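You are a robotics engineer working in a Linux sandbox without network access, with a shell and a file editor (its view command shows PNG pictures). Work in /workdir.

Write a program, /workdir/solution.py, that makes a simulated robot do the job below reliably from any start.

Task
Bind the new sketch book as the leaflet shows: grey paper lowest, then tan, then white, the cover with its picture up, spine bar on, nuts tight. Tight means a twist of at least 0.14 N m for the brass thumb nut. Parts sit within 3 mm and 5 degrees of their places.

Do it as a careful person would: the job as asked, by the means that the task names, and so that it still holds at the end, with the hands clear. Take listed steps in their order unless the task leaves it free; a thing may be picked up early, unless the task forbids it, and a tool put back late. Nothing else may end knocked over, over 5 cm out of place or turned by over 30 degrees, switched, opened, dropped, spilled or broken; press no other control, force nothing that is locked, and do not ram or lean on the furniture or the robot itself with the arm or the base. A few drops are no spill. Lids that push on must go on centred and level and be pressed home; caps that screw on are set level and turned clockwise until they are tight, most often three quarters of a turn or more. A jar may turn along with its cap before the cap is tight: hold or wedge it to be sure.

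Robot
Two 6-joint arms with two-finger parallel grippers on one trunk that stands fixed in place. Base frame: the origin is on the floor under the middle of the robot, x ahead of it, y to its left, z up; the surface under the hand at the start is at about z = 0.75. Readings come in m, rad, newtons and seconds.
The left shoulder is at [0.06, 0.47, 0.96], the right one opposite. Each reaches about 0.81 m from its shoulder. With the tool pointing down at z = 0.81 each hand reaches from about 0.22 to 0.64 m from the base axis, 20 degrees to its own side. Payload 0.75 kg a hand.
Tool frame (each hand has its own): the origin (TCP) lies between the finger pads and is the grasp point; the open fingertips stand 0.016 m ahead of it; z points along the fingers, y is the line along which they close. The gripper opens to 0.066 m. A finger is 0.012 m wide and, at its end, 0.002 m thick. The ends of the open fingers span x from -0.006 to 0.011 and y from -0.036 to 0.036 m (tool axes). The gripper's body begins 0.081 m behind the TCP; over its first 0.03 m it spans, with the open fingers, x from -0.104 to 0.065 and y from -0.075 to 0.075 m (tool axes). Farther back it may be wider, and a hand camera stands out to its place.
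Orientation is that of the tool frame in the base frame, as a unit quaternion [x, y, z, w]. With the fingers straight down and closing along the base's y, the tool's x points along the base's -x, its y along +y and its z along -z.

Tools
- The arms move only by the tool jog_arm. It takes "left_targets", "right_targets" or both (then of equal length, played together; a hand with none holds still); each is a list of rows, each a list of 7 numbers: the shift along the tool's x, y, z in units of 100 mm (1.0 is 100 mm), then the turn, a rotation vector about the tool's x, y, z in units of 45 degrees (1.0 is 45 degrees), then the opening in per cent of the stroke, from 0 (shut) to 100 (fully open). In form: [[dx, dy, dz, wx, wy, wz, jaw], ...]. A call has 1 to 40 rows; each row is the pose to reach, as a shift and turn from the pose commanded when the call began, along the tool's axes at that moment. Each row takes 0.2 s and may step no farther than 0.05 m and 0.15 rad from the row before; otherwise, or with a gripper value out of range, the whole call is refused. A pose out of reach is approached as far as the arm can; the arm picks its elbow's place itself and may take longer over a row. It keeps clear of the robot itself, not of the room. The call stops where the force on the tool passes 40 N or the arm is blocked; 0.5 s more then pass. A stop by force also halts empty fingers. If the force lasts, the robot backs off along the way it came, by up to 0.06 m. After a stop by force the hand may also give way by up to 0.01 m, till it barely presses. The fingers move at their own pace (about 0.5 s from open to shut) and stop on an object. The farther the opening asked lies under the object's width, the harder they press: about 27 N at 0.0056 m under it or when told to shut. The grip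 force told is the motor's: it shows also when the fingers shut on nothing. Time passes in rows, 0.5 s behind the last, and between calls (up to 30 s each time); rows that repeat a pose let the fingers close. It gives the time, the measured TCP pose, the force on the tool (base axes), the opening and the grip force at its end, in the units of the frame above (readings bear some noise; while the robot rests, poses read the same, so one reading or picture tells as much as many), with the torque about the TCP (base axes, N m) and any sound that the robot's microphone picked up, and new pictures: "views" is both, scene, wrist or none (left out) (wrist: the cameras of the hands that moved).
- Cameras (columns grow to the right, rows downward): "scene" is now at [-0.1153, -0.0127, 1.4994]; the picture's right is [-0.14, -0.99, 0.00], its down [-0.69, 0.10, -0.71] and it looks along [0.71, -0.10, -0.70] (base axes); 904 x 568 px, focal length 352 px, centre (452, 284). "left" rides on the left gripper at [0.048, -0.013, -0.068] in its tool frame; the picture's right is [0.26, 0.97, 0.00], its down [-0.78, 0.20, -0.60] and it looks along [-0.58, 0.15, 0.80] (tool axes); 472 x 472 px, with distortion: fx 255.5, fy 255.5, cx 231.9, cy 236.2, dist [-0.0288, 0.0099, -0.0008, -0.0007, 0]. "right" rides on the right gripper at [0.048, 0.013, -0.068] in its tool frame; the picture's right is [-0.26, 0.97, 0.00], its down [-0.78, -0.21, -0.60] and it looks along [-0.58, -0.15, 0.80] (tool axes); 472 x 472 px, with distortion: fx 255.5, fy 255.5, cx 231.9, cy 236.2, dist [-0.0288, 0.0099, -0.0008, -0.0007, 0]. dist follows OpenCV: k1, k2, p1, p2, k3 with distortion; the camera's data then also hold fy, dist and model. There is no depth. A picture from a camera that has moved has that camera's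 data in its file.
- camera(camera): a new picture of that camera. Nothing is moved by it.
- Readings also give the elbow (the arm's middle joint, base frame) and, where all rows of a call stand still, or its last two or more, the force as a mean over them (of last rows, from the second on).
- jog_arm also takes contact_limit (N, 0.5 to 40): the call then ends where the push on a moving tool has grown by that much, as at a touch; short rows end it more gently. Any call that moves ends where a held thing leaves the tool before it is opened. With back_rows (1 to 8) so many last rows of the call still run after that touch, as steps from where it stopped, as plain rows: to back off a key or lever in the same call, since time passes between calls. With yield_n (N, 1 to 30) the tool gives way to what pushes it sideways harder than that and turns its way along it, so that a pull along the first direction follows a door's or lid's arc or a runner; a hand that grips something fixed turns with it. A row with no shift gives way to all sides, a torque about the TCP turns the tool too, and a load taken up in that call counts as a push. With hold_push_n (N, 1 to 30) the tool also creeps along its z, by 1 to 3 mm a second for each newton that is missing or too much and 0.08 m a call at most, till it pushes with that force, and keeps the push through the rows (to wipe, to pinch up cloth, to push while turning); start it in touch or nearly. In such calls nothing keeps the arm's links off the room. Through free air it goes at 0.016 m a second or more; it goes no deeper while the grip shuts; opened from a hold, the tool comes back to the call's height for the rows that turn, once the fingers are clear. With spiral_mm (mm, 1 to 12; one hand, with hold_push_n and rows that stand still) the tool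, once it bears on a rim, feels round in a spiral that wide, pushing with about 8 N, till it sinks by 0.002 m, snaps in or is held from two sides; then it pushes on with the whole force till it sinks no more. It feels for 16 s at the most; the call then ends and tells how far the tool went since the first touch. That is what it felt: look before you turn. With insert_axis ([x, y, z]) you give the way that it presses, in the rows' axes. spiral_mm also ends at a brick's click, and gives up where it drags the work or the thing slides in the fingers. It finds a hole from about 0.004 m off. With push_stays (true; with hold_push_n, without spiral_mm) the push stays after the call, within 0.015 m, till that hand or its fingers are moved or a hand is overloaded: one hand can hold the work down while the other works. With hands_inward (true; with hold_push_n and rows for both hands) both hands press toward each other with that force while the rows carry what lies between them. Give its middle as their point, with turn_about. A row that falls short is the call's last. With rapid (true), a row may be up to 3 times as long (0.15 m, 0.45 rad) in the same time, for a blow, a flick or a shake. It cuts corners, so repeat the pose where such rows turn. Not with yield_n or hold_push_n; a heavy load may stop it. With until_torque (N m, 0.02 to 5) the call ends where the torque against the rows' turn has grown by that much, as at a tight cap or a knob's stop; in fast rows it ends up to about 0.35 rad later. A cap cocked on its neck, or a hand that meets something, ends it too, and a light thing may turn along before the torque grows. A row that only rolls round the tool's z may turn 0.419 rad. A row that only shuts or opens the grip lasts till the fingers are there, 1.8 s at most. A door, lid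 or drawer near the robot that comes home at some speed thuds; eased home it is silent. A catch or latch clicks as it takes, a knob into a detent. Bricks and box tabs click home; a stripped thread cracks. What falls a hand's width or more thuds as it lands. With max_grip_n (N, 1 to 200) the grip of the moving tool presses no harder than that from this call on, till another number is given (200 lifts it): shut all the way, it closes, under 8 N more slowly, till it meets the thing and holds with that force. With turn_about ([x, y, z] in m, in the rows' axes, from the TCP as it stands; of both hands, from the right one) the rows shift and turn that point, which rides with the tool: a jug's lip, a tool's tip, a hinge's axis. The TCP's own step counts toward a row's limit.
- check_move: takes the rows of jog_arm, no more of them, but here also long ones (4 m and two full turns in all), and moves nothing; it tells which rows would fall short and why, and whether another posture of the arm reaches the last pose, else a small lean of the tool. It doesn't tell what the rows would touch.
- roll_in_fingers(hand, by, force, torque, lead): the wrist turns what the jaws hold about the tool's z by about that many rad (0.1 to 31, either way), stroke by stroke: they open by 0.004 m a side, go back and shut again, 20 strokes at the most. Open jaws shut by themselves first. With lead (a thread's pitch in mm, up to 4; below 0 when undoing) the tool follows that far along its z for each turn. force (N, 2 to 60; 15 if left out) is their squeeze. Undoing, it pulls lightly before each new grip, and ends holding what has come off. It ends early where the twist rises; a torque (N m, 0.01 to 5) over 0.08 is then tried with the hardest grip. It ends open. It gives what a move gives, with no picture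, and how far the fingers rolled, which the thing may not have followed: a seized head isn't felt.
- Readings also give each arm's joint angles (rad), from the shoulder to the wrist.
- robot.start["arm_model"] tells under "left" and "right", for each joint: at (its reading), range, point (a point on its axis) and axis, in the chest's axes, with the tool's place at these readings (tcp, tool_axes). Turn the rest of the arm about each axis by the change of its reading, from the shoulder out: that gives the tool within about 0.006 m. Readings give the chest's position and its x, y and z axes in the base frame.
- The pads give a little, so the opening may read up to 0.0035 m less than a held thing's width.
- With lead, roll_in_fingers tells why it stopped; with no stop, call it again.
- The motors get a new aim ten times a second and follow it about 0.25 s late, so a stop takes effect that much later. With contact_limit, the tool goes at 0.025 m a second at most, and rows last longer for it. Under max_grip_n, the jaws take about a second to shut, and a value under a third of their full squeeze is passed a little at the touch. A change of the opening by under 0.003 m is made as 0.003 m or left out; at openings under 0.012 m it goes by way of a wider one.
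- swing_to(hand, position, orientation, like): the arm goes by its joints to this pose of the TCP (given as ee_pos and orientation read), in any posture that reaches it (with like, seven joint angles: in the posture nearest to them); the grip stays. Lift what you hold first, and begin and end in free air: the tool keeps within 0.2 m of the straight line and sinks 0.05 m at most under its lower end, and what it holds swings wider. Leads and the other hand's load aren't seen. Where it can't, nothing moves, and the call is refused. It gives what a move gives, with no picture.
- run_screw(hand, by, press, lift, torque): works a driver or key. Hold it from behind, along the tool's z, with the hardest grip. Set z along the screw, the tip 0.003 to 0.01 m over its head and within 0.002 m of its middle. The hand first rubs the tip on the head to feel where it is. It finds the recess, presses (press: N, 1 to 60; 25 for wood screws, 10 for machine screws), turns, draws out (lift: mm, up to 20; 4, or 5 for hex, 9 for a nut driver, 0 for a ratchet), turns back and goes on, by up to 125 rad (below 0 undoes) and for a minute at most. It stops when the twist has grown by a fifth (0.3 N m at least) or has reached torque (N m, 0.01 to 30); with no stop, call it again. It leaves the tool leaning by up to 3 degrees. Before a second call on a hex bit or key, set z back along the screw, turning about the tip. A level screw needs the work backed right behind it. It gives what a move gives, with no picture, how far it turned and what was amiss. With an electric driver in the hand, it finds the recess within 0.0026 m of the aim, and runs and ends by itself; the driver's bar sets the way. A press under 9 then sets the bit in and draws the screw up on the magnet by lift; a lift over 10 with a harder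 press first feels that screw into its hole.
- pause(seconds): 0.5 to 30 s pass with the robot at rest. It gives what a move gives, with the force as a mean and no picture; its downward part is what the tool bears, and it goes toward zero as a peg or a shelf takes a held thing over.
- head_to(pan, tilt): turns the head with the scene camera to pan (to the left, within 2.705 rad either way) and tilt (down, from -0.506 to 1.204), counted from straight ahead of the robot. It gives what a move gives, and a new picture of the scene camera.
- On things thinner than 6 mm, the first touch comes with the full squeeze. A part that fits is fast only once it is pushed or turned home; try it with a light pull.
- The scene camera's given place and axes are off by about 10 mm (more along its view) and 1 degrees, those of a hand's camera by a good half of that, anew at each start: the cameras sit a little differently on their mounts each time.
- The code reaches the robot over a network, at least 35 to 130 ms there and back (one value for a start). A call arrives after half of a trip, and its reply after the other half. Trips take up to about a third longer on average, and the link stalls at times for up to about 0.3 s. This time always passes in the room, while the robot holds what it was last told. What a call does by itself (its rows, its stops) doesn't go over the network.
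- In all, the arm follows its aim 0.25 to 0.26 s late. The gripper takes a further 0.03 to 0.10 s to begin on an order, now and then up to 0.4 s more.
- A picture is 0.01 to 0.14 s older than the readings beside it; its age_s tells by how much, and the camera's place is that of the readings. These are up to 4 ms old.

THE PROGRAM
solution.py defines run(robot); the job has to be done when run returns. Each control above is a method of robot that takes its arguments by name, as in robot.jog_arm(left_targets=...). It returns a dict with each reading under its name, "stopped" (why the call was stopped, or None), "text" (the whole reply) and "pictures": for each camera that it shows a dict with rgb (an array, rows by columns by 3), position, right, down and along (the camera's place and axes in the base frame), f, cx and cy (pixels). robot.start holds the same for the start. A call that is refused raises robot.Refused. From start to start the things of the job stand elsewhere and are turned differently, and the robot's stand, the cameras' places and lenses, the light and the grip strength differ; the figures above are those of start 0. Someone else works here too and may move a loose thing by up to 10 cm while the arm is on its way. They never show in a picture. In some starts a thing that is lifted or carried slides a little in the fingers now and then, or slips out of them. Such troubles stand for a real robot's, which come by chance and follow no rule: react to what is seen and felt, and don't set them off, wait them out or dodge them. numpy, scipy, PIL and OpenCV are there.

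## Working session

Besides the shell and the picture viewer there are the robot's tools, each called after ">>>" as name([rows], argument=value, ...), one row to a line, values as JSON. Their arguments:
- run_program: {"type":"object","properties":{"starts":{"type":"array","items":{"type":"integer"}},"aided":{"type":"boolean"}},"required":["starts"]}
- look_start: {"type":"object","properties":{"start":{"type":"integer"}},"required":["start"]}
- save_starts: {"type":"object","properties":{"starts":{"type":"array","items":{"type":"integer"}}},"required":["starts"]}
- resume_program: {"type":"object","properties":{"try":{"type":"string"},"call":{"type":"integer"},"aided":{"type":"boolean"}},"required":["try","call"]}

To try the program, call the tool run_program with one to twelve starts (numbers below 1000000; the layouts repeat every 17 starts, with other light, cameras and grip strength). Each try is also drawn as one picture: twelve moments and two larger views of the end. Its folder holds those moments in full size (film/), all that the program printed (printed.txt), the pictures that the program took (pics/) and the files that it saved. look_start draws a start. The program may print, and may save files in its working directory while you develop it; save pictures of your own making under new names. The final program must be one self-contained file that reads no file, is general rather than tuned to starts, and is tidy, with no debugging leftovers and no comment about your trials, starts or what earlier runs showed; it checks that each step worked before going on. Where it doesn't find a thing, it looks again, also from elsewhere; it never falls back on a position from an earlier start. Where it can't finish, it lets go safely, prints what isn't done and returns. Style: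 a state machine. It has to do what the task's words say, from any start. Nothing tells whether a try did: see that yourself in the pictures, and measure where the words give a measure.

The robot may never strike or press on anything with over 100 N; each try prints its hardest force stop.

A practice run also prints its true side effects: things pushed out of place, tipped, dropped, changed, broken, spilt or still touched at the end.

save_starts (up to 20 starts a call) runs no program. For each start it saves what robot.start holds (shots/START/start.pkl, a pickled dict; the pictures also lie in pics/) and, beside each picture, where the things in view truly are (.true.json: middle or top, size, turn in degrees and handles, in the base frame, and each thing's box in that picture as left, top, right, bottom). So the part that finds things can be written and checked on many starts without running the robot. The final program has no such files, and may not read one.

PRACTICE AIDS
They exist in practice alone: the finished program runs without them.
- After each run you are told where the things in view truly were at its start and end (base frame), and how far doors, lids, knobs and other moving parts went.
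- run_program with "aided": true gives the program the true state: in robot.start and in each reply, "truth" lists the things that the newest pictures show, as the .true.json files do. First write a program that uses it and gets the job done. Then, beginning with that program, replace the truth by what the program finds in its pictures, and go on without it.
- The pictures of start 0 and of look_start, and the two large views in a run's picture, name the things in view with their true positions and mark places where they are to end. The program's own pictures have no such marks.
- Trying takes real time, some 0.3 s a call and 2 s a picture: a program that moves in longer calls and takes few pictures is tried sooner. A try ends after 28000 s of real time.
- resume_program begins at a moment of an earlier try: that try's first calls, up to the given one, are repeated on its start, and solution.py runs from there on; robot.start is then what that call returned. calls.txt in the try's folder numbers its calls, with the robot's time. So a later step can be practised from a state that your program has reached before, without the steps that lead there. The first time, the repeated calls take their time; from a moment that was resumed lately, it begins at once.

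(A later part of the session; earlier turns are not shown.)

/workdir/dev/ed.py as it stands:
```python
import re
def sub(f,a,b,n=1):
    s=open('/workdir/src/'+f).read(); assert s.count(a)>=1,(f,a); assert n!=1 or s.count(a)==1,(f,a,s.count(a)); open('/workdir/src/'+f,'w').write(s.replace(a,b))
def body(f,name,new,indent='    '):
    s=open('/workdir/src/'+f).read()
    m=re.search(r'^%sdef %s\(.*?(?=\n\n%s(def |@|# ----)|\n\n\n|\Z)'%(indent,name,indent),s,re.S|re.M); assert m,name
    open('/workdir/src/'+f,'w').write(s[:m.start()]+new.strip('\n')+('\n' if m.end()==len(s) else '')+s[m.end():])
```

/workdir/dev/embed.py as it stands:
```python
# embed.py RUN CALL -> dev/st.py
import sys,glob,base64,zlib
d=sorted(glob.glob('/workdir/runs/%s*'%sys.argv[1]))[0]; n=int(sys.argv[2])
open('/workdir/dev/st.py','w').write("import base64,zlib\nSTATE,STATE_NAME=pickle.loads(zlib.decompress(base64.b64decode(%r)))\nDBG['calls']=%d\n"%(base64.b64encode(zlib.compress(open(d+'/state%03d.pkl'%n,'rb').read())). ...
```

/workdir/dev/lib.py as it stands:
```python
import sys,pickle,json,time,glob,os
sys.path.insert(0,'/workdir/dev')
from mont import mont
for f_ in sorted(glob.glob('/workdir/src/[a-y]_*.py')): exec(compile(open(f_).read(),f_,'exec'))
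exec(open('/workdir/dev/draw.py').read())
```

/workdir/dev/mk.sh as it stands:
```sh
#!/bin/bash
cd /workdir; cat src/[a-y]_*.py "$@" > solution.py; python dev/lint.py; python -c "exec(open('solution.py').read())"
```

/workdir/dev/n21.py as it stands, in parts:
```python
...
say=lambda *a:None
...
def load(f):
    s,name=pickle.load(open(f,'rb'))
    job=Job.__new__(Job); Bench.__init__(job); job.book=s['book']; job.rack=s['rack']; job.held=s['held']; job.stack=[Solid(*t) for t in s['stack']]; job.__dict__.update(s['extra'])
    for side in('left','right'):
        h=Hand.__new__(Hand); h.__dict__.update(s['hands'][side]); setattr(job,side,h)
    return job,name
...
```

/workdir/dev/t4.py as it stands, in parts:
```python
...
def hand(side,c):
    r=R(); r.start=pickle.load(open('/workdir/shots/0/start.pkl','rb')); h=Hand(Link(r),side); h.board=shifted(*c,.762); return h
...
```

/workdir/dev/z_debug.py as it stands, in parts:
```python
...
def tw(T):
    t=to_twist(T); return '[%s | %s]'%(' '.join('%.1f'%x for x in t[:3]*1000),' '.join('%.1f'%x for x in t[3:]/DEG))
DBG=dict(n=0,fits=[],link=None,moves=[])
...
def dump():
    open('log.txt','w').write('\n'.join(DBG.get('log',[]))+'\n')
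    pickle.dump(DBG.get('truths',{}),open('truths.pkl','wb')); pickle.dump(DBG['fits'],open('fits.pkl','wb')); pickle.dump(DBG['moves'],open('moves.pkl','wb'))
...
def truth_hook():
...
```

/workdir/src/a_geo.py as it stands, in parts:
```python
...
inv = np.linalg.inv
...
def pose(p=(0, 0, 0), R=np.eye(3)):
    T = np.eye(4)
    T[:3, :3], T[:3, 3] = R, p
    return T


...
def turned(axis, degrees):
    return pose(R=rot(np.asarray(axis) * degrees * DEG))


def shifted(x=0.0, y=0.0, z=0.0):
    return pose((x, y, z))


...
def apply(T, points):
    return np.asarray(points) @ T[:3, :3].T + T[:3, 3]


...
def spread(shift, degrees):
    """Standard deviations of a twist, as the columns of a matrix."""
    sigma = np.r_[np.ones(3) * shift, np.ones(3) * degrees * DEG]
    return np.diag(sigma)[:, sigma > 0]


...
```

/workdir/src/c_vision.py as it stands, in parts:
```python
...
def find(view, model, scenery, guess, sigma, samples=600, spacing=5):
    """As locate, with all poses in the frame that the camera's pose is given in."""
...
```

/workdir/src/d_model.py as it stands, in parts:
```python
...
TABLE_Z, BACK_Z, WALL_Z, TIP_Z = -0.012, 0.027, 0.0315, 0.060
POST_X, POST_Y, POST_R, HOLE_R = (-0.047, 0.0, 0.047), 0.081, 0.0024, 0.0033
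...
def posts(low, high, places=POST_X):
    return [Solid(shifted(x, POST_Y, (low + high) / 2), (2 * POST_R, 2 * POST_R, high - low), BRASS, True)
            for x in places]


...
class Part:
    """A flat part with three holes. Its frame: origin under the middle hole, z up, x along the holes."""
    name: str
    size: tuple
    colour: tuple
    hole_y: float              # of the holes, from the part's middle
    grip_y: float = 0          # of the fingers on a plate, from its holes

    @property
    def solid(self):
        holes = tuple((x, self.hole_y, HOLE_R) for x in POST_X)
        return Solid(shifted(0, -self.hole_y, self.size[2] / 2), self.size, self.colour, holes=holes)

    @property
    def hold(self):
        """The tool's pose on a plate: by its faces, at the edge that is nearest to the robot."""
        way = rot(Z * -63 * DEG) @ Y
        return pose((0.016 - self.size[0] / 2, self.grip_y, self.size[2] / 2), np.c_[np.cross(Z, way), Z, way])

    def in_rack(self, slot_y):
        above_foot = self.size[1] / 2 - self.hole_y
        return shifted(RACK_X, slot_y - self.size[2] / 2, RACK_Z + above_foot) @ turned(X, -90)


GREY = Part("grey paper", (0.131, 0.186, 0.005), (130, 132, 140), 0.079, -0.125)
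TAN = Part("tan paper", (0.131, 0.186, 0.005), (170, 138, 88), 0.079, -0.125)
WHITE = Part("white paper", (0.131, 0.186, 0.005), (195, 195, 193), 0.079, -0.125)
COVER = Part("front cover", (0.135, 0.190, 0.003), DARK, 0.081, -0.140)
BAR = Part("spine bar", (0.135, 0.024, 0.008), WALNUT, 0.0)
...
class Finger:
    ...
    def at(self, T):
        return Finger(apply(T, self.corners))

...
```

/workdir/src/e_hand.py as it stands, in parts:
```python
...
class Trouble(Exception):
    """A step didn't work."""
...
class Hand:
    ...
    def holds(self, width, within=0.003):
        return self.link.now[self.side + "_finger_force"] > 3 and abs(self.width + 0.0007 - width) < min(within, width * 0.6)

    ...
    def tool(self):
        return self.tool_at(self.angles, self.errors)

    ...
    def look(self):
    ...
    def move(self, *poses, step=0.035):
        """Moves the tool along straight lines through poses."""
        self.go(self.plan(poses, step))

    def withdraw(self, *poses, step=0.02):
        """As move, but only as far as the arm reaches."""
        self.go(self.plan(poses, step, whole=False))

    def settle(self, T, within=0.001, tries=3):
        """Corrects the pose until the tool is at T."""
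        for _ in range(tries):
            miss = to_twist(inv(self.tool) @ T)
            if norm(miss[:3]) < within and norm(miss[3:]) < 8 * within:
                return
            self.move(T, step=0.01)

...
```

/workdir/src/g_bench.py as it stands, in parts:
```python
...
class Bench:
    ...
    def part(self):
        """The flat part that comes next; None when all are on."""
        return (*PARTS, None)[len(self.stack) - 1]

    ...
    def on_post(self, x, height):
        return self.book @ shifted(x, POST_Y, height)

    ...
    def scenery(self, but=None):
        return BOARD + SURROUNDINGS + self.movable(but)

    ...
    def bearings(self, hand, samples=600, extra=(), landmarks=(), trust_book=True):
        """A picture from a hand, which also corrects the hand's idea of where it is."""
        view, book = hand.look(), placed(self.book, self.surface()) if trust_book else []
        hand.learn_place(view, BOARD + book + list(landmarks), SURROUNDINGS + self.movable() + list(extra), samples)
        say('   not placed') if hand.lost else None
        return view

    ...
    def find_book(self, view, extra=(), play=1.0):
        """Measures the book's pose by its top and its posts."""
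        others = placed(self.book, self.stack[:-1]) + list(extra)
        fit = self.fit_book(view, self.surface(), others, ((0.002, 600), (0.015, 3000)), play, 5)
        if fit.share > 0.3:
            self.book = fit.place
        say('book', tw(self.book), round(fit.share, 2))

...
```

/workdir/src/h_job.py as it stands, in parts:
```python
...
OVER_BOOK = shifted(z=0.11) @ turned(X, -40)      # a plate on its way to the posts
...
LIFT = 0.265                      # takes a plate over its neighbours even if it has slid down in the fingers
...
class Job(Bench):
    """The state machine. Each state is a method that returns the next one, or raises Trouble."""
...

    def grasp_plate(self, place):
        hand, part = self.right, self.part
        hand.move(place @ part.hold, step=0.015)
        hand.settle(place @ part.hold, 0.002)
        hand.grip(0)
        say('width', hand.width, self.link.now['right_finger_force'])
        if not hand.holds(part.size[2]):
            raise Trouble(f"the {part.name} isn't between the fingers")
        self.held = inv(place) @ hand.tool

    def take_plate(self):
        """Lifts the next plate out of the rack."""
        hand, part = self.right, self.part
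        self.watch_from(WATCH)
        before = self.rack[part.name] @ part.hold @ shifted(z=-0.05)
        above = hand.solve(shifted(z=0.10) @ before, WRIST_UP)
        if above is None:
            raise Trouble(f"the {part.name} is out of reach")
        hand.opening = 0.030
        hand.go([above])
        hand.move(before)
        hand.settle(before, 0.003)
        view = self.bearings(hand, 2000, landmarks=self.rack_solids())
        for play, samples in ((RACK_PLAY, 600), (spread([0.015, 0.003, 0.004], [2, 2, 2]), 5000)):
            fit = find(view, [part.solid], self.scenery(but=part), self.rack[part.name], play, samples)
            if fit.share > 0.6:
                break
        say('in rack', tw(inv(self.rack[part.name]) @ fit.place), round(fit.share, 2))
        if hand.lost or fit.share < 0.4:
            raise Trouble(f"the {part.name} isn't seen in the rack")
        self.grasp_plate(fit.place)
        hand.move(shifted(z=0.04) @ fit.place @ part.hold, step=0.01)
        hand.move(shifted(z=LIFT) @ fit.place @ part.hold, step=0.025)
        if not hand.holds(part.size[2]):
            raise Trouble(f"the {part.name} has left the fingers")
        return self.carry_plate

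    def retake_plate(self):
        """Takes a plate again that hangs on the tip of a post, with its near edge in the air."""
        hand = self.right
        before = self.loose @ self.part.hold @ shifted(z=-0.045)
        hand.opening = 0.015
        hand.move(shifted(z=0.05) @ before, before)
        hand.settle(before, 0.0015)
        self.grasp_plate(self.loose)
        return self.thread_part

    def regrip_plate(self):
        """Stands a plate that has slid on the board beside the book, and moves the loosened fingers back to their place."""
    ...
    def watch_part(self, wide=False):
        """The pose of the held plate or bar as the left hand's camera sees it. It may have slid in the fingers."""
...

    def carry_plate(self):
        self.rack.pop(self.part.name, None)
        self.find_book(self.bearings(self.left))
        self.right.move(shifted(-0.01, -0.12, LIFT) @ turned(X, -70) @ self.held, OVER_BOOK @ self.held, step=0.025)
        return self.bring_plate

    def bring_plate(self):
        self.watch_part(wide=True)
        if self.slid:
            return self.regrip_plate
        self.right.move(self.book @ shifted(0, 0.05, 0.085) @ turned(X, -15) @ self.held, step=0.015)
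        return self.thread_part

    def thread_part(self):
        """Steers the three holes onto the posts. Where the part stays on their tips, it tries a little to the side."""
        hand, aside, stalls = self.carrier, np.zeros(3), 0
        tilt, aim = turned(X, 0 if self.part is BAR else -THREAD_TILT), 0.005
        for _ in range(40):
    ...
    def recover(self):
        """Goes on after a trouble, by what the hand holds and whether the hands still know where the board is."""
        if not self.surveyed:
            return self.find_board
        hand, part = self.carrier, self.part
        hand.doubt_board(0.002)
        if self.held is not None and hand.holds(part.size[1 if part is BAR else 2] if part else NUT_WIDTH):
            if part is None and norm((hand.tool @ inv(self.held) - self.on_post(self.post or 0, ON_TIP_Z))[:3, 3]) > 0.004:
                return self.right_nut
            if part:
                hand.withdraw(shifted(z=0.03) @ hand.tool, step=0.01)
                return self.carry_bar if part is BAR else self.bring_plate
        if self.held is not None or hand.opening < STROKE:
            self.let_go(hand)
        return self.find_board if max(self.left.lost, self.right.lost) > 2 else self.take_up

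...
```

```bash
cd /workdir && awk '/^\[164 /{p=1} /^\[178 /{p=0} p' runs/052_start57/log.txt | grep -v "truth" | cut -c1-150; python - <<'E'
import pickle
t=pickle.load(open('/workdir/runs/052_start57/truths.pkl','rb'))
for n in range(56,70):
    print(n,[(x['name'][:5],x['centre'],x['yaw'],x['tilt']) for x in t.get(n,[]) if x['name'][:4] in('fron','back')])
E
```

```text
    fit 161 v55 l 11 solids share 0.47 n 151 cost 2.8 moved [0.9 -0.5 -0.2 | 0.0 0.0 0.0]
    fit 162 v55 l 1 solids share 0.89 n 123 cost 2.0 moved [1.0 -2.0 -1.7 | -0.2 0.2 -0.2]
[164 238s] holes [[0.4, -33.3, 22.2], [0.4, -33.3, 21.8], [0.4, -33.3, 21.4]] aim 5.0 aside [0. 0. 0.] [-1.8, -4.9, 3.7]
    fit 163 v56 l 11 solids share 0.67 n 126 cost 5.8 moved [1.4 -0.5 -0.4 | 0.0 0.1 0.1]
    fit 164 v56 l 1 solids share 0.65 n 179 cost 0.3 moved [0.5 -0.3 0.4 | -0.0 -0.3 -0.3]
[166 240s] holes [[0.4, -0.1, 1.5], [0.4, -0.3, 1.9], [0.4, -0.5, 2.3]] aim 4.0 aside [0. 0. 0.] [-1.7, -3.4, 4.3]
    fit 165 v57 l 11 solids share 0.66 n 123 cost 5.0 moved [1.3 -0.5 -0.4 | 0.0 0.0 0.0]
    fit 166 v57 l 1 solids share 0.62 n 167 cost 0.0 moved [0.2 -0.1 -0.1 | -0.0 -0.1 0.1]
[168 241s] holes [[0.2, -0.2, -2.7], [0.2, -0.0, -2.7], [0.2, 0.2, -2.7]] aim -2.7 aside [0. 0. 0.] [-1.8, -3.0, 4.2]
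    fit 167 v58 l 11 solids share 0.56 n 121 cost 5.0 moved [1.3 -0.5 -0.3 | 0.0 0.0 0.0]
    fit 168 v58 l 1 solids share 0.54 n 148 cost 3.1 moved [-0.7 0.7 2.8 | 0.9 -0.1 0.1]
    fit 169 v58 l 1 solids share 0.62 n 179 cost 2.3 moved [-0.7 7.8 2.7 | -0.6 0.0 0.2]
    fit 170 v58 l 1 solids share 0.46 n 105 cost 1.1 moved [0.5 -0.3 -2.6 | -0.8 0.1 -0.0]
    fit 171 v58 l 1 solids share 0.62 n 179 cost 0.0 moved [0.0 0.0 0.0 | -0.0 0.0 -0.0]
    fit 172 v58 l 1 solids share 0.37 n 102 cost 4.8 moved [-5.1 -0.4 -3.5 | -1.0 0.4 -0.0]
[170 243s] in hand [-0.7 7.8 2.7 | -0.6 0.0 0.2] 0.62 [ -55.4 -141.6    0.9]
[170 243s] holes [[0.7, 7.5, -3.6], [0.7, 7.6, -3.6], [0.7, 7.6, -3.6]] aim -7.7 aside [0. 0. 0.] [-0.8, -4.1, 6.3]
    fit 173 v59 l 11 solids share 0.75 n 118 cost 4.3 moved [1.3 -0.4 -0.4 | 0.0 0.0 0.0]
    fit 174 v59 l 1 solids share 0.67 n 160 cost 17.3 moved [0.1 -7.8 -0.5 | 1.4 -0.1 -0.0]
[172 245s] holes [[0.7, -1.6, -1.8], [0.7, -1.4, -1.5], [0.7, -1.2, -1.3]] aim -8.0 aside [0. 0. 0.] [1.7, 3.7, 2.7]
    fit 175 v60 l 11 solids share 0.66 n 122 cost 4.4 moved [1.3 -0.3 -0.4 | 0.0 0.0 0.0]
    fit 176 v60 l 1 solids share 0.62 n 173 cost 0.8 moved [0.3 0.2 -1.4 | -0.5 0.0 -0.2]
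[174 246s] holes [[-1.0, 1.7, -3.3], [-1.0, 1.7, -3.3], [-1.0, 1.7, -3.4]] aim 1.0 aside [-0.  0.  0.] [3.0, 3.0, -8.1]
    fit 177 v61 l 11 solids share 0.54 n 122 cost 4.0 moved [1.2 -0.3 -0.4 | 0.0 0.1 0.0]
    fit 178 v61 l 1 solids share 0.73 n 209 cost 6.9 moved [0.4 4.7 2.0 | -0.3 0.4 -0.2]
[176 248s] holes [[0.1, 7.6, -3.5], [0.1, 7.5, -3.7], [0.1, 7.4, -4.0]] aim -8.0 aside [-0.  0.  0.] [-3.0, -3.6, 5.9]
56 [('back ', [0.427, -0.111, 0.804], -91.0, 0), ('front', [0.426, -0.092, 0.84], -90.0, 10)]
57 [('back ', [0.427, -0.111, 0.804], -91.0, 0), ('front', [0.427, -0.092, 0.835], -90.0, 10)]
58 [('back ', [0.427, -0.111, 0.804], -91.0, 0), ('front', [0.427, -0.091, 0.833], -90.0, 8)]
59 [('back ', [0.427, -0.111, 0.804], -91.0, 0), ('front', [0.427, -0.093, 0.833], -90.0, 8)]
60 [('back ', [0.427, -0.111, 0.804], -91.0, 0), ('front', [0.425, -0.09, 0.836], -90.0, 11)]
61 [('back ', [0.427, -0.111, 0.804], -91.0, 0), ('front', [0.426, -0.089, 0.833], -90.0, 9)]
62 [('back ', [0.427, -0.111, 0.804], -91.0, 0), ('front', [0.426, -0.092, 0.833], -90.0, 8)]
63 [('back ', [0.427, -0.111, 0.804], -91.0, 0), ('front', [0.426, -0.094, 0.833], -90.0, 7)]
64 [('back ', [0.427, -0.111, 0.804], -91.0, 0), ('front', [0.426, -0.094, 0.833], -90.0, 7)]
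65 [('back ', [0.427, -0.111, 0.804], -91.0, 0), ('front', [0.426, -0.094, 0.833], -90.0, 7)]
66 [('back ', [0.427, -0.112, 0.804], -91.0, 0), ('front', [0.426, -0.095, 0.832], -90.0, 7)]
67 [('back ', [0.427, -0.112, 0.804], -91.0, 0), ('front', [0.426, -0.095, 0.832], -90.0, 7)]
68 [('back ', [0.427, -0.112, 0.804], -91.0, 0), ('front', [0.426, -0.095, 0.832], -89.0, 7)]
69 [('back ', [0.427, -0.112, 0.804], -91.0, 0), ('front', [0.426, -0.095, 0.832], -89.0, 7)]
```

```bash
cd /workdir && python - <<'E'
import pickle
t=pickle.load(open('/workdir/runs/052_start57/truths.pkl','rb'))
for n in range(46,56):
    print(n,[(x['name'][:5],x['centre'],x['yaw'],x['tilt']) for x in t.get(n,[]) if x['name'][:4] in('fron','back')])
E
awk '/^\[133 /{p=1} /^\[162 /{p=0} p' runs/052_start57/log.txt | grep -v "truth" | cut -c1-130 | grep -v "1 solids"; python dev/show.py 052_start57 3 1.0 v49 v50 v51 v52 v53 v54
```

```text
46 [('back ', [0.426, -0.095, 0.804], -91.0, 0), ('front', [0.427, -0.094, 0.841], -91.0, 11)]
47 [('back ', [0.426, -0.095, 0.804], -91.0, 0), ('front', [0.425, -0.093, 0.839], -90.0, 10)]
48 [('back ', [0.426, -0.095, 0.804], -91.0, 0), ('front', [0.425, -0.093, 0.833], -90.0, 10)]
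49 [('back ', [0.426, -0.095, 0.804], -91.0, 0), ('front', [0.426, -0.094, 0.83], -90.0, 10)]
50 [('back ', [0.426, -0.094, 0.804], -90.0, 0), ('front', [0.429, -0.095, 0.816], -88.0, 9)]
51 [('back ', [0.426, -0.094, 0.804], -90.0, 0), ('front', [0.43, -0.095, 0.817], -88.0, 8)]
52 [('back ', [0.428, -0.092, 0.807], -90.0, 2), ('front', [0.434, -0.093, 0.825], -87.0, 12)]
53 [('back ', [0.427, -0.111, 0.804], -91.0, 0), ('front', [0.408, -0.228, 0.864], -47.0, 88)]
54 [('back ', [0.427, -0.111, 0.804], -91.0, 0), ('front', [0.429, -0.159, 0.921], -90.0, 41)]
55 [('back ', [0.427, -0.111, 0.804], -91.0, 0), ('front', [0.426, -0.123, 0.867], -90.0, 16)]
[133 191s] holes [[-0.1, -0.5, -6.8], [-0.1, -0.5, -6.9], [-0.1, -0.4, -7.1]] aim -8.0 aside [0. 0. 0.] [-3.0, -2.3, 4.0]
[133 191s] == release_plate
[136 198s] == check_part
    fit 140 v50 l 7 solids share 0.69 n 134 cost 1.5 moved [0.1 0.4 -0.5 | -0.1 -0.0 -0.1]
    fit 141 v50 l 3 solids share 0.50 n 66 cost 2.4 moved [-0.4 0.9 0.0 | 0.0 0.0 0.3]
    fit 142 v50 l 3 solids share 0.49 n 64 cost 1.5 moved [-0.4 0.9 0.0 | 0.0 0.0 0.2]
[137 198s] posts [-0.6 -0.5 0.0 | -0.0 0.0 -0.1] 0.5
[137 198s] seated [0.1 -1.7 11.1 | 0.6 8.6 2.3] 0.85
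[137 198s] colour [53. 54. 54.] [np.float64(0.13), np.float64(1.29)]
[137 198s] == retake_plate
[146 211s] width 0.0021 33.0
[146 211s] == thread_part
[147 211s] holes [[1.2, -3.3, 0.3], [0.6, -1.4, -6.6], [0.0, 0.4, -13.6]] aim 5.0 aside [0. 0. 0.] [-12.7, -11.7, 19.1]
[147 211s] TROUBLE the front cover has slid in the fingers, or the board has moved
[147 211s] == recover
[148 212s] == bring_plate
[149 212s] in hand [-0.2 -1.3 -9.6 | -3.0 1.6 0.2] 0.82 [ -78.2 -155.7    3.6]
[149 212s] == regrip_plate
[151 220s] in hand [-4.7 5.0 7.1 | 1.6 -1.4 1.1] 0.72 [ -76.5 -159.3    2.6]
[160 230s] width 0.0019 33.0
[161 234s] == bring_plate
```

View /workdir/v/a.png

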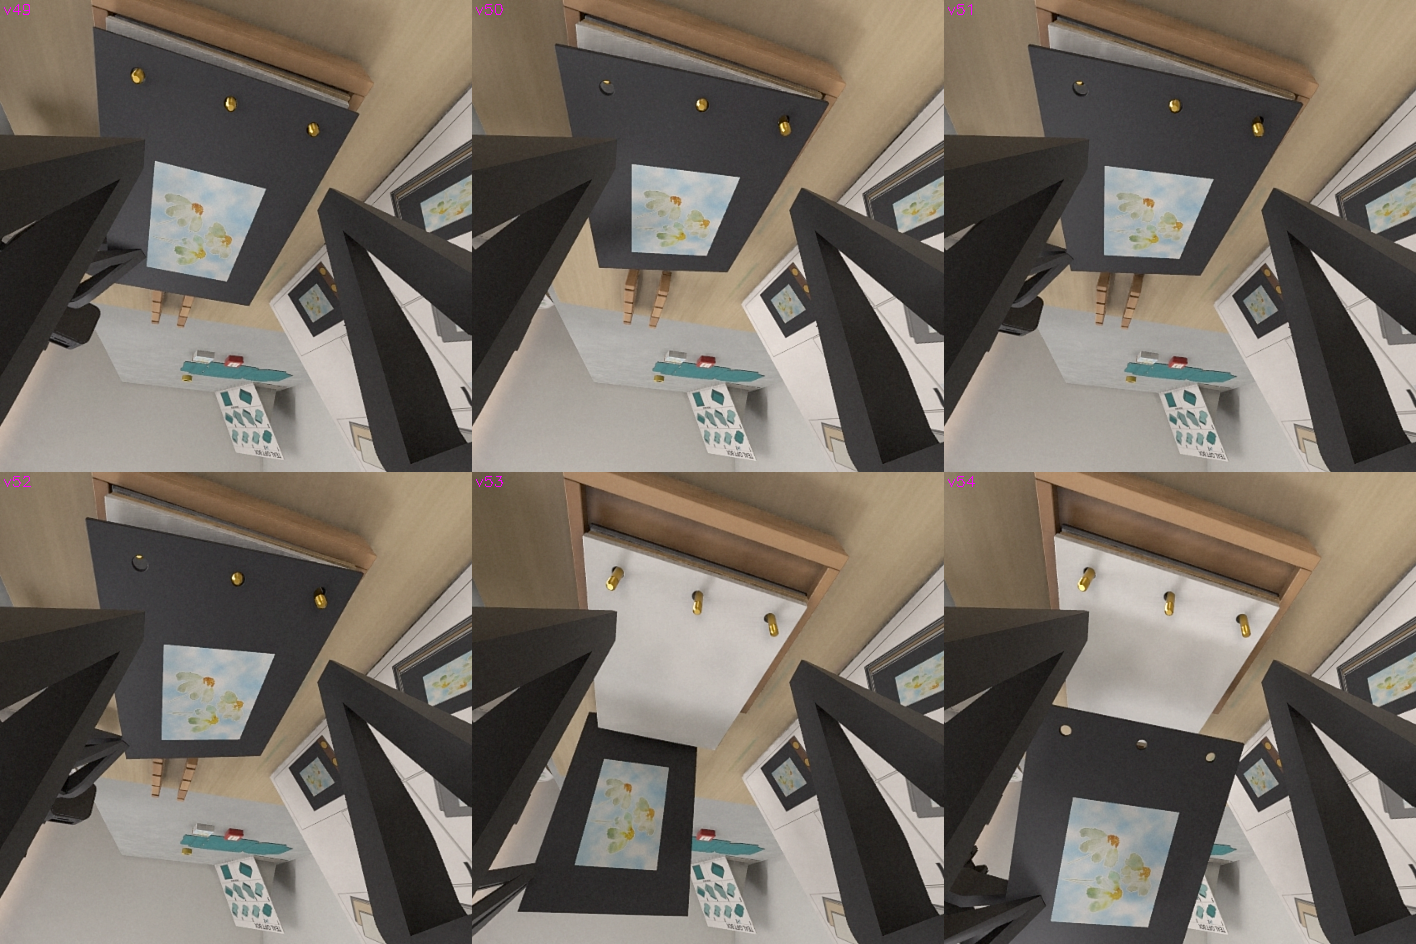

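```bash
cd /workdir && grep -c "== retake_plate" runs/0{3[5-9],4[0-6],5[0-2]}_*/log.txt 2>/dev/null | grep -v ":0"; ls -d runs/0{3[5-9],4[0-6],5[0-2]}_*/ | wc -l; grep -l retake runs/047*/printed.txt; grep -n "TIP_Z\b.*=\|HOLE_R *=\|BACK_Z.*=" src/d_model.py; python - <<'E'
import re,glob,numpy as np
R={}
for f in sorted(glob.glob('/workdir/runs/0[45]*/log.txt')):
    if not re.search(r'runs/(04[2-3]|05[02])',f): continue
    L=[l for l in open(f) if not l.startswith('    fit') and 'truth' not in l]; n=0
    for i,l in enumerate(L):
        if '== take_plate' in l: n+=1
        if '== release_plate' in l:
            h=eval(re.search(r'holes (\[\[.*?\]\])',L[i-1]).group(1)); s=[x for x in L[i:i+6] if 'seated' in x]
            if s:
                v=[float(x) for x in re.search(r'seated \[(.*?)\]',s[0]).group(1).replace('|','').split()]
                R.setdefault(min(n,4),[]).append((np.array(h)[:,2].max(),v[2],v[4],f[14:26]))
for n,v in R.items():
    a=np.array([x[:3] for x in v]); print(n,len(v),'release depth',np.percentile(a[:,0],[0,25,50,75,100]).round(1),'bad',[(x[0],x[1],x[2],x[3]) for x in v if x[1]>2.5])
E
```

```text
runs/050_start51/log.txt:1
runs/052_start57/log.txt:1
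61
8:TABLE_Z, BACK_Z, WALL_Z, TIP_Z = -0.012, 0.027, 0.0315, 0.060
9:POST_X, POST_Y, POST_R, HOLE_R = (-0.047, 0.0, 0.047), 0.081, 0.0024, 0.0033
1 42 release depth [-11.6  -8.8  -8.   -6.6  -5.1] bad [(np.float64(-5.9), 3.0, 2.1, '042_start22/'), (np.float64(-8.3), 3.4, 2.3, '042_start24/'), (np.float64(-9.7), 2.9, 2.4, '043_start17/'), (np.float64(-8.8), 2.8, 1.9, '050_start43/'), (np.float64(-8.5), 2.8, 2.0, '050_start52/'), (np.float64(-8.3), 2.6, 2.0, '052_start57/'), (np.float64(-9.1), 2.6, 1.9, '052_start59/'), (np.float64(-8.8), 3.1, 2.3, '052_start60/')]
2 42 release depth [-12.8  -8.3  -7.3  -6.1  -5.1] bad []
3 41 release depth [-10.3  -8.4  -7.2  -5.9  -5.1] bad []
4 42 release depth [-15.4  -8.4  -7.4  -6.7  -5.1] bad [(np.float64(-7.3), 10.6, 9.2, '050_start51/'), (np.float64(-6.8), 11.1, 8.6, '052_start57/')]
```

```bash
cd /workdir && cp -r src src_old5 && python - <<'E'
exec(open('dev/ed.py').read())
body('h_job.py','carry_plate','''
    def carry_plate(self):
        self.rack.pop(self.part.name, None)
        self.right.move(shifted(-0.01, -0.12, LIFT) @ turned(X, -70) @ self.held, OVER_BOOK @ self.held, step=0.025)
        return self.bring_plate
''')
body('h_job.py','bring_plate','''
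    def bring_plate(self):
        """Measures the book and the plate over it, and brings the holes near the posts."""
        plate = [self.part.solid.at(OVER_BOOK)]
        self.find_book(self.bearings(self.left, 600, plate, trust_book=False), plate)
        self.watch_part(wide=True)
        if self.slid:
            return self.regrip_plate
        self.right.move(self.book @ shifted(0, 0.05, 0.085) @ turned(X, -15) @ self.held, step=0.015)
        return self.thread_part
''')
sub('h_job.py','''                hand.withdraw(shifted(z=0.03) @ hand.tool, step=0.01)
                return self.carry_bar if part is BAR else self.bring_plate
''','''                hand.withdraw(shifted(z=0.05) @ hand.tool, step=0.01)
                if part is BAR:
                    return self.carry_bar
                hand.move(OVER_BOOK @ self.held, step=0.015)
                return self.bring_plate
''')
E
cat > dev/x11.py <<'E'
# measures the cover's pose right after the fingers have opened
class Test(Job):
    def release_plate(self):
        if self.part is not COVER: return Job.release_plate(self)
        grip=self.right.grip; job=self
        def g(*a,**k):
            grip(*a,**k); self.right.grip=grip
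            guess=self.right.tool@inv(self.held); view=self.left.look()
            fit=find(view,[COVER.solid],self.scenery(but=COVER),self.on_post(0,0.046)@turned(X,-5),spread([0.002,0.002,0.005],[4,5,1.5]),8000)
            holes=apply(inv(self.book)@fit.place,np.outer(POST_X,X))-[[x,POST_Y,TIP_Z] for x in POST_X]
            print('OPEN holes z',(holes[:,2]*1000).round(1),'share %.2f'%fit.share,'hold',(self.held[:2,3]*1000).round(1),'before %.1f'%((guess[2,3]-TIP_Z)*1000),'open %.1f'%(self.right.width*1000),'tool z %.1f'%(self.right.tool[2,3]*1000),self.link.now['right_wrist_force'])
        self.right.grip=g
        return Job.release_plate(self)
def run(robot):
    job=Test(robot); DBG['link']=job.link; DBG['until']=('find_bar',); truth_hook()
    try: job.run()
    finally: dump()
E
dev/mk.sh dev/z_debug.py dev/x11.py
```

```text
(no output)
```

>>> run_program(starts=[57,51,63,64,65,66], aided=true)

```text
start 57: the program crashed; ended at 181 s after 122 calls; force stops 0; side effects: none; picture: runs/053_start57/film.png
truly, at the start (base frame, m): back cover with posts middle [0.425, -0.095, 0.804], turned -90.0 degrees; grey paper block middle [0.415, -0.345, 0.86], turned 167.0 degrees; tan paper block middle [0.415, -0.435, 0.86], turned 143.0 degrees; white paper block middle [0.415, -0.3, 0.86], turned 152.0 degrees; front cover with daisies middle [0.415, -0.388, 0.863], turned 90.0 degrees; spine bar middle [0.415, 0.08, 0.776], turned -90.0 degrees; brass thumb nut middle [0.299, 0.025, 0.769], turned -146.0 degrees; brass thumb nut middle [0.373, 0.123, 0.769], turned 121.0 degrees; brass thumb nut middle [0.422, 0.293, 0.756], turned 125.0 degrees; binding drawing board middle [0.515, -0.13, 0.773], turned -90.0 degrees; leaflet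 middle [0.672, -0.13, 0.895], turned -90.0 degrees
truly, at the end (base frame, m): back cover with posts middle [0.425, -0.095, 0.804], turned -90.0 degrees; grey paper block middle [0.425, -0.093, 0.792], turned -90.0 degrees; tan paper block middle [0.427, -0.093, 0.797], turned -89.0 degrees; white paper block middle [0.424, -0.092, 0.802], turned -90.0 degrees; front cover with daisies middle [0.424, -0.095, 0.806], turned -90.0 degrees; spine bar middle [0.416, 0.08, 0.776], turned -90.0 degrees; brass thumb nut middle [0.3, 0.026, 0.769], turned -146.0 degrees; brass thumb nut middle [0.374, 0.124, 0.769], turned 121.0 degrees; brass thumb nut middle [0.422, 0.293, 0.756], turned 125.0 degrees; binding drawing board middle [0.516, -0.13, 0.773], turned -90.0 degrees; leaflet middle [0.672, -0.13, 0.895], turned -90.0 degrees
OPEN holes z [ -3.   -6.7 -10.5] share 0.85 hold [ -53.9 -137.3] before -5.4 open 43.8 tool z 79.7 [-1.9, -4.2, 7.0]
Traceback (most recent call last):
  File "solution.py", line 1996, in run
    try: job.run()
         ~~~~~~~^^
  File "solution.py", line 1224, in run
    say('==', state.__name__); save_state(self, state.__name__)
                               ~~~~~~~~~~^^^^^^^^^^^^^^^^^^^^^^
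  File "solution.py", line 1971, in save_state
    pickle.dump((state_of(job),name),open('state%03d.pkl'%DBG.get('calls',0),'wb'))
    ~~~~~~~~~~~^^^^^^^^^^^^^^^^^^^^^^^^^^^^^^^^^^^^^^^^^^^^^^^^^^^^^^^^^^^^^^^^^^^^
_pickle.PicklingError: Can't pickle <class '<run_path>.Hand'>: import of module '<run_path>' failed

start 51: the program crashed; ended at 179 s after 128 calls; force stops 0; side effects: none; picture: runs/053_start51/film.png
truly, at the start (base frame, m): back cover with posts middle [0.475, -0.045, 0.804], turned -90.0 degrees; grey paper block middle [0.465, -0.295, 0.86], turned 161.0 degrees; tan paper block middle [0.465, -0.385, 0.86], turned 139.0 degrees; white paper block middle [0.465, -0.25, 0.86], turned 147.0 degrees; front cover with daisies middle [0.465, -0.338, 0.863], turned 90.0 degrees; spine bar middle [0.465, 0.13, 0.776], turned -90.0 degrees; brass thumb nut middle [0.543, 0.226, 0.769], turned 48.0 degrees; brass thumb nut middle [0.502, 0.076, 0.769], turned -131.0 degrees; brass thumb nut middle [0.317, 0.269, 0.769], turned 124.0 degrees; binding drawing board middle [0.565, -0.08, 0.773], turned -90.0 degrees; leaflet middle [0.722, -0.08, 0.895], turned -90.0 degrees
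truly, at the end (base frame, m): back cover with posts middle [0.475, -0.045, 0.804], turned -90.0 degrees; grey paper block middle [0.474, -0.043, 0.792], turned -90.0 degrees; tan paper block middle [0.474, -0.042, 0.797], turned -91.0 degrees; white paper block middle [0.474, -0.042, 0.802], turned -90.0 degrees; front cover with daisies middle [0.474, -0.046, 0.806], turned -90.0 degrees; spine bar middle [0.465, 0.13, 0.776], turned -90.0 degrees; brass thumb nut middle [0.543, 0.226, 0.769], turned 48.0 degrees; brass thumb nut middle [0.502, 0.076, 0.769], turned -131.0 degrees; brass thumb nut middle [0.317, 0.269, 0.769], turned 124.0 degrees; binding drawing board middle [0.565, -0.08, 0.773], turned -90.0 degrees; leaflet middle [0.722, -0.08, 0.895], turned -90.0 degrees
OPEN holes z [-14.1 -15.4 -16.8] share 0.93 hold [ -52.  -139.6] before -2.0 open 45.4 tool z 82.2 [-2.6, -3.9, 6.1]
Traceback (most recent call last):
  File "solution.py", line 1996, in run
    try: job.run()
         ~~~~~~~^^
  File "solution.py", line 1224, in run
    say('==', state.__name__); save_state(self, state.__name__)
                               ~~~~~~~~~~^^^^^^^^^^^^^^^^^^^^^^
  File "solution.py", line 1971, in save_state
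    pickle.dump((state_of(job),name),open('state%03d.pkl'%DBG.get('calls',0),'wb'))
    ~~~~~~~~~~~^^^^^^^^^^^^^^^^^^^^^^^^^^^^^^^^^^^^^^^^^^^^^^^^^^^^^^^^^^^^^^^^^^^^
_pickle.PicklingError: Can't pickle <class '<run_path>.Hand'>: import of module '<run_path>' failed

start 63: the program crashed; ended at 162 s after 120 calls; force stops 0; side effects: none; picture: runs/053_start63/film.png
truly, at the start (base frame, m): back cover with posts middle [0.475, 0.055, 0.804], turned -90.0 degrees; grey paper block middle [0.465, -0.195, 0.86], turned 162.0 degrees; tan paper block middle [0.465, -0.285, 0.86], turned 140.0 degrees; white paper block middle [0.465, -0.15, 0.86], turned 148.0 degrees; front cover with daisies middle [0.465, -0.238, 0.863], turned 90.0 degrees; spine bar middle [0.465, 0.23, 0.776], turned -90.0 degrees; brass thumb nut middle [0.528, 0.352, 0.769], turned -152.0 degrees; brass thumb nut middle [0.308, 0.177, 0.769], turned -160.0 degrees; brass thumb nut middle [0.512, 0.278, 0.769], turned 89.0 degrees; daisy card set middle [0.59, -0.657, 0.759], turned -93.0 degrees; red paint tin middle [0.69, -0.657, 0.76], turned -87.0 degrees; binding drawing board middle [0.565, 0.02, 0.773], turned -90.0 degrees; leaflet middle [0.722, 0.02, 0.895], turned -90.0 degrees
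truly, at the end (base frame, m): back cover with posts middle [0.474, 0.056, 0.804], turned -90.0 degrees; grey paper block middle [0.474, 0.057, 0.792], turned -89.0 degrees; tan paper block middle [0.473, 0.058, 0.797], turned -90.0 degrees; white paper block middle [0.474, 0.057, 0.802], turned -90.0 degrees; front cover with daisies middle [0.472, 0.056, 0.806], turned -91.0 degrees; spine bar middle [0.465, 0.23, 0.776], turned -90.0 degrees; brass thumb nut middle [0.528, 0.352, 0.769], turned -152.0 degrees; brass thumb nut middle [0.308, 0.177, 0.769], turned -160.0 degrees; brass thumb nut middle [0.512, 0.278, 0.769], turned 89.0 degrees; binding drawing board middle [0.565, 0.02, 0.773], turned -90.0 degrees; leaflet middle [0.722, 0.02, 0.895], turned -90.0 degrees
OPEN holes z [-10.  -12.6 -15.1] share 0.87 hold [ -51.6 -139.7] before -7.5 open 42.8 tool z 80.5 [-1.7, -5.1, 5.0]
Traceback (most recent call last):
  File "solution.py", line 1996, in run
    try: job.run()
         ~~~~~~~^^
  File "solution.py", line 1224, in run
    say('==', state.__name__); save_state(self, state.__name__)
                               ~~~~~~~~~~^^^^^^^^^^^^^^^^^^^^^^
  File "solution.py", line 1971, in save_state
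    pickle.dump((state_of(job),name),open('state%03d.pkl'%DBG.get('calls',0),'wb'))
    ~~~~~~~~~~~^^^^^^^^^^^^^^^^^^^^^^^^^^^^^^^^^^^^^^^^^^^^^^^^^^^^^^^^^^^^^^^^^^^^
_pickle.PicklingError: Can't pickle <class '<run_path>.Hand'>: import of module '<run_path>' failed

start 64: the program crashed; ended at 187 s after 134 calls; force stops 0; side effects: none; picture: runs/053_start64/film.png
truly, at the start (base frame, m): back cover with posts middle [0.475, 0.055, 0.804], turned -90.0 degrees; grey paper block middle [0.465, -0.195, 0.86], turned 163.0 degrees; tan paper block middle [0.465, -0.285, 0.86], turned 138.0 degrees; white paper block middle [0.465, -0.15, 0.86], turned 146.0 degrees; front cover with daisies middle [0.465, -0.238, 0.863], turned 90.0 degrees; spine bar middle [0.465, 0.23, 0.776], turned -90.0 degrees; brass thumb nut middle [0.496, 0.275, 0.769], turned 105.0 degrees; brass thumb nut middle [0.591, 0.108, 0.769], turned -78.0 degrees; brass thumb nut middle [0.555, 0.19, 0.769], turned 120.0 degrees; binding drawing board middle [0.565, 0.02, 0.773], turned -90.0 degrees; daisy card set middle [0.59, -0.657, 0.759], turned -93.0 degrees; leaflet middle [0.722, 0.02, 0.895], turned -90.0 degrees; red paint tin middle [0.69, -0.657, 0.76], turned -87.0 degrees
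truly, at the end (base frame, m): back cover with posts middle [0.475, 0.054, 0.804], turned -90.0 degrees; grey paper block middle [0.475, 0.055, 0.792], turned -90.0 degrees; tan paper block middle [0.473, 0.056, 0.797], turned -91.0 degrees; white paper block middle [0.473, 0.056, 0.802], turned -91.0 degrees; front cover with daisies middle [0.478, 0.053, 0.816], turned -88.0 degrees; spine bar middle [0.465, 0.23, 0.776], turned -90.0 degrees; brass thumb nut middle [0.496, 0.275, 0.769], turned 105.0 degrees; brass thumb nut middle [0.591, 0.108, 0.769], turned -78.0 degrees; brass thumb nut middle [0.555, 0.19, 0.769], turned 120.0 degrees; binding drawing board middle [0.565, 0.02, 0.773], turned -90.0 degrees; leaflet middle [0.722, 0.02, 0.895], turned -90.0 degrees
wipe_plate: the grey paper had to be wiped into its place
OPEN holes z [ -1.9  -7.1 -12.3] share 0.86 hold [ -54.2 -138.7] before -2.6 open 50.2 tool z 84.5 [0.3, -0.6, 3.2]
Traceback (most recent call last):
  File "solution.py", line 1996, in run
    try: job.run()
         ~~~~~~~^^
  File "solution.py", line 1224, in run
    say('==', state.__name__); save_state(self, state.__name__)
                               ~~~~~~~~~~^^^^^^^^^^^^^^^^^^^^^^
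  File "solution.py", line 1971, in save_state
    pickle.dump((state_of(job),name),open('state%03d.pkl'%DBG.get('calls',0),'wb'))
    ~~~~~~~~~~~^^^^^^^^^^^^^^^^^^^^^^^^^^^^^^^^^^^^^^^^^^^^^^^^^^^^^^^^^^^^^^^^^^^^
_pickle.PicklingError: Can't pickle <class '<run_path>.Hand'>: import of module '<run_path>' failed

start 65: the program crashed; ended at 181 s after 139 calls; force stops 0; side effects: none; picture: runs/053_start65/film.png
truly, at the start (base frame, m): back cover with posts middle [0.475, 0.055, 0.804], turned -90.0 degrees; grey paper block middle [0.465, -0.195, 0.86], turned 163.0 degrees; tan paper block middle [0.465, -0.285, 0.86], turned 136.0 degrees; white paper block middle [0.465, -0.15, 0.86], turned 146.0 degrees; front cover with daisies middle [0.465, -0.238, 0.863], turned 90.0 degrees; spine bar middle [0.465, 0.23, 0.776], turned -90.0 degrees; brass thumb nut middle [0.291, 0.304, 0.76], turned 79.0 degrees; brass thumb nut middle [0.576, 0.158, 0.769], turned 20.0 degrees; brass thumb nut middle [0.632, 0.303, 0.769], turned -171.0 degrees; binding drawing board middle [0.565, 0.02, 0.773], turned -90.0 degrees; daisy card set middle [0.59, -0.657, 0.759], turned -93.0 degrees; leaflet middle [0.722, 0.02, 0.895], turned -90.0 degrees
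truly, at the end (base frame, m): back cover with posts middle [0.475, 0.055, 0.804], turned -90.0 degrees; grey paper block middle [0.474, 0.056, 0.792], turned -90.0 degrees; tan paper block middle [0.473, 0.057, 0.797], turned -91.0 degrees; white paper block middle [0.473, 0.057, 0.802], turned -91.0 degrees; front cover with daisies middle [0.473, 0.055, 0.806], turned -91.0 degrees; spine bar middle [0.465, 0.23, 0.776], turned -90.0 degrees; brass thumb nut middle [0.291, 0.304, 0.76], turned 79.0 degrees; brass thumb nut middle [0.576, 0.158, 0.769], turned 20.0 degrees; brass thumb nut middle [0.632, 0.303, 0.769], turned -171.0 degrees; binding drawing board middle [0.565, 0.02, 0.773], turned -90.0 degrees; leaflet middle [0.722, 0.02, 0.895], turned -90.0 degrees
wipe_plate: the grey paper had to be wiped into its place
OPEN holes z [-11.6 -13.4 -15.1] share 0.85 hold [ -54.7 -137.8] before -2.1 open 48.1 tool z 83.1 [-2.7, -5.6, 6.2]
Traceback (most recent call last):
  File "solution.py", line 1996, in run
    try: job.run()
         ~~~~~~~^^
  File "solution.py", line 1224, in run
    say('==', state.__name__); save_state(self, state.__name__)
                               ~~~~~~~~~~^^^^^^^^^^^^^^^^^^^^^^
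  File "solution.py", line 1971, in save_state
    pickle.dump((state_of(job),name),open('state%03d.pkl'%DBG.get('calls',0),'wb'))
    ~~~~~~~~~~~^^^^^^^^^^^^^^^^^^^^^^^^^^^^^^^^^^^^^^^^^^^^^^^^^^^^^^^^^^^^^^^^^^^^
_pickle.PicklingError: Can't pickle <class '<run_path>.Hand'>: import of module '<run_path>' failed

start 66: the program crashed; ended at 179 s after 116 calls; force stops 0; side effects: none; picture: runs/053_start66/film.png
truly, at the start (base frame, m): back cover with posts middle [0.425, -0.095, 0.804], turned -90.0 degrees; grey paper block middle [0.415, -0.345, 0.86], turned 161.0 degrees; tan paper block middle [0.415, -0.435, 0.86], turned 139.0 degrees; white paper block middle [0.415, -0.3, 0.86], turned 147.0 degrees; front cover with daisies middle [0.415, -0.388, 0.863], turned 90.0 degrees; spine bar middle [0.415, 0.08, 0.776], turned -90.0 degrees; brass thumb nut middle [0.399, 0.193, 0.769], turned -132.0 degrees; brass thumb nut middle [0.548, 0.192, 0.769], turned -8.0 degrees; brass thumb nut middle [0.271, 0.026, 0.769], turned 164.0 degrees; binding drawing board middle [0.515, -0.13, 0.773], turned -90.0 degrees; leaflet middle [0.672, -0.13, 0.895], turned -90.0 degrees
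truly, at the end (base frame, m): back cover with posts middle [0.425, -0.094, 0.804], turned -90.0 degrees; grey paper block middle [0.424, -0.093, 0.792], turned -90.0 degrees; tan paper block middle [0.424, -0.092, 0.797], turned -91.0 degrees; white paper block middle [0.423, -0.093, 0.802], turned -91.0 degrees; front cover with daisies middle [0.424, -0.095, 0.806], turned -90.0 degrees; spine bar middle [0.415, 0.08, 0.776], turned -90.0 degrees; brass thumb nut middle [0.399, 0.193, 0.769], turned -132.0 degrees; brass thumb nut middle [0.548, 0.192, 0.769], turned -8.0 degrees; brass thumb nut middle [0.271, 0.026, 0.769], turned 164.0 degrees; binding drawing board middle [0.515, -0.13, 0.773], turned -90.0 degrees; leaflet middle [0.672, -0.13, 0.895], turned -90.0 degrees
OPEN holes z [-14.1 -15.5 -17. ] share 0.88 hold [ -50.8 -140. ] before -5.1 open 37.6 tool z 78.5 [-2.5, -4.0, 6.6]
Traceback (most recent call last):
  File "solution.py", line 1996, in run
    try: job.run()
         ~~~~~~~^^
  File "solution.py", line 1224, in run
    say('==', state.__name__); save_state(self, state.__name__)
                               ~~~~~~~~~~^^^^^^^^^^^^^^^^^^^^^^
  File "solution.py", line 1971, in save_state
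    pickle.dump((state_of(job),name),open('state%03d.pkl'%DBG.get('calls',0),'wb'))
    ~~~~~~~~~~~^^^^^^^^^^^^^^^^^^^^^^^^^^^^^^^^^^^^^^^^^^^^^^^^^^^^^^^^^^^^^^^^^^^^
_pickle.PicklingError: Can't pickle <class '<run_path>.Hand'>: import of module '<run_path>' failed
```

```bash
cd /workdir && python - <<'E'
exec(open('dev/ed.py').read())
sub('d_model.py',"    grip_y: float = 0          # of the fingers on a plate, from its holes\n","    grip: tuple = ()           # of the fingers on a plate: how far from its edge, and y from its holes\n")
sub('d_model.py',"pose((0.016 - self.size[0] / 2, self.grip_y, self.size[2] / 2)","pose((self.grip[0] - self.size[0] / 2, self.grip[1], self.size[2] / 2)")
sub('d_model.py',"0.079, -0.125)","0.079, (0.016, -0.125))",3)
sub('d_model.py',"0.081, -0.140)","0.081, (0.026, -0.140))")
body('h_job.py','grasp_plate','''
    def grasp_plate(self, place, offset=np.eye(4)):
        hand, part = self.right, self.part
        hand.move(place @ part.hold @ offset, step=0.015)
        hand.settle(place @ part.hold @ offset, 0.002)
        hand.grip(0)
        say('width', hand.width, self.link.now['right_finger_force'], tw(inv(place @ part.hold @ offset) @ hand.tool))
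        if not hand.holds(part.size[2]):
            raise Trouble(f"the {part.name} isn't between the fingers")
        self.held = inv(place) @ hand.tool
''')
body('h_job.py','retake_plate','''
    def retake_plate(self):
        """Takes a plate again that hangs on the tip of a post, with its near edge in the air."""
        hand, offset = self.right, shifted(z=0.015 - self.part.grip[0]) @ turned(X, 4)
        before = self.loose @ self.part.hold @ offset @ shifted(z=-0.045)
        hand.opening = 0.015
        hand.move(shifted(z=0.05) @ before, before)
        hand.settle(before, 0.0015)
        self.grasp_plate(self.loose, offset)
        return self.thread_part
''')
s=open('dev/x11.py').read()
s=s.replace("grip(*a,**k); self.right.grip=grip","grip(*a,**k); del self.right.grip")
open('dev/x11.py','w').write(s)
E
grep -n grip_y src/*.py; cat dev/res.sh; grep "==" runs/053_start64/log.txt | tail -4; ls runs/053_start64/state1[23]*; grep "==" runs/052_start57/log.txt | sed -n 30,40p
```

```text
#!/bin/bash
# res.sh RUN CALL [FROM] [UNTIL] [MAXN]
cd /workdir; python dev/embed.py $1 $2; echo "FROM='$3'; UNTIL='$4'.split(','); MAXN=${5:-999}" >> dev/st.py; dev/mk.sh dev/z_debug.py dev/st.py dev/x3.py
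[116 168s] == bring_plate
[119 172s] == thread_part
[130 179s] == release_plate
[134 187s] == check_part
runs/053_start64/state130.pkl
runs/053_start64/state134.pkl
[124 185s] == thread_part
[133 191s] == release_plate
[136 198s] == check_part
[137 198s] == retake_plate
[146 211s] == thread_part
[147 211s] == recover
[148 212s] == bring_plate
[149 212s] == regrip_plate
[161 234s] == bring_plate
[163 238s] == thread_part
[243 289s] == recover
```

```bash
cd /workdir && cat dev/x3.py; dev/res.sh 052_start57 136 "" find_bar 12
```

```text
def run(robot):
    job=Job(robot); DBG['link']=job.link; restore(job,STATE); truth_hook(); DBG['until']=UNTIL; DBG['maxn']=MAXN
    job.find_board=getattr(job,FROM or STATE_NAME)
    try: job.run()
    finally: dump()
```

>>> resume_program(try="052_start57", call=136, aided=true)

```text
start 57: the program ran to its end; ended at 218 s after 15 calls; force stops 0; side effects: none; picture: runs/054_start57/film.png
truly, at the start (base frame, m): back cover with posts middle [0.425, -0.095, 0.804], turned -90.0 degrees; grey paper block middle [0.415, -0.345, 0.86], turned 167.0 degrees; tan paper block middle [0.415, -0.435, 0.86], turned 143.0 degrees; white paper block middle [0.415, -0.3, 0.86], turned 152.0 degrees; front cover with daisies middle [0.415, -0.388, 0.863], turned 90.0 degrees; spine bar middle [0.415, 0.08, 0.776], turned -90.0 degrees; brass thumb nut middle [0.299, 0.025, 0.769], turned -146.0 degrees; brass thumb nut middle [0.373, 0.123, 0.769], turned 121.0 degrees; brass thumb nut middle [0.422, 0.293, 0.756], turned 125.0 degrees; binding drawing board middle [0.515, -0.13, 0.773], turned -90.0 degrees; leaflet middle [0.672, -0.13, 0.895], turned -90.0 degrees
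truly, at the end (base frame, m): back cover with posts middle [0.426, -0.094, 0.804], turned -90.0 degrees; grey paper block middle [0.427, -0.092, 0.792], turned -90.0 degrees; tan paper block middle [0.428, -0.092, 0.797], turned -89.0 degrees; white paper block middle [0.428, -0.091, 0.802], turned -89.0 degrees; front cover with daisies middle [0.426, -0.094, 0.806], turned -90.0 degrees; spine bar middle [0.416, 0.081, 0.776], turned -90.0 degrees; brass thumb nut middle [0.3, 0.026, 0.769], turned -146.0 degrees; brass thumb nut middle [0.374, 0.124, 0.769], turned 121.0 degrees; brass thumb nut middle [0.422, 0.293, 0.756], turned 125.0 degrees; binding drawing board middle [0.516, -0.129, 0.773], turned -90.0 degrees; leaflet middle [0.673, -0.129, 0.895], turned -90.0 degrees
```

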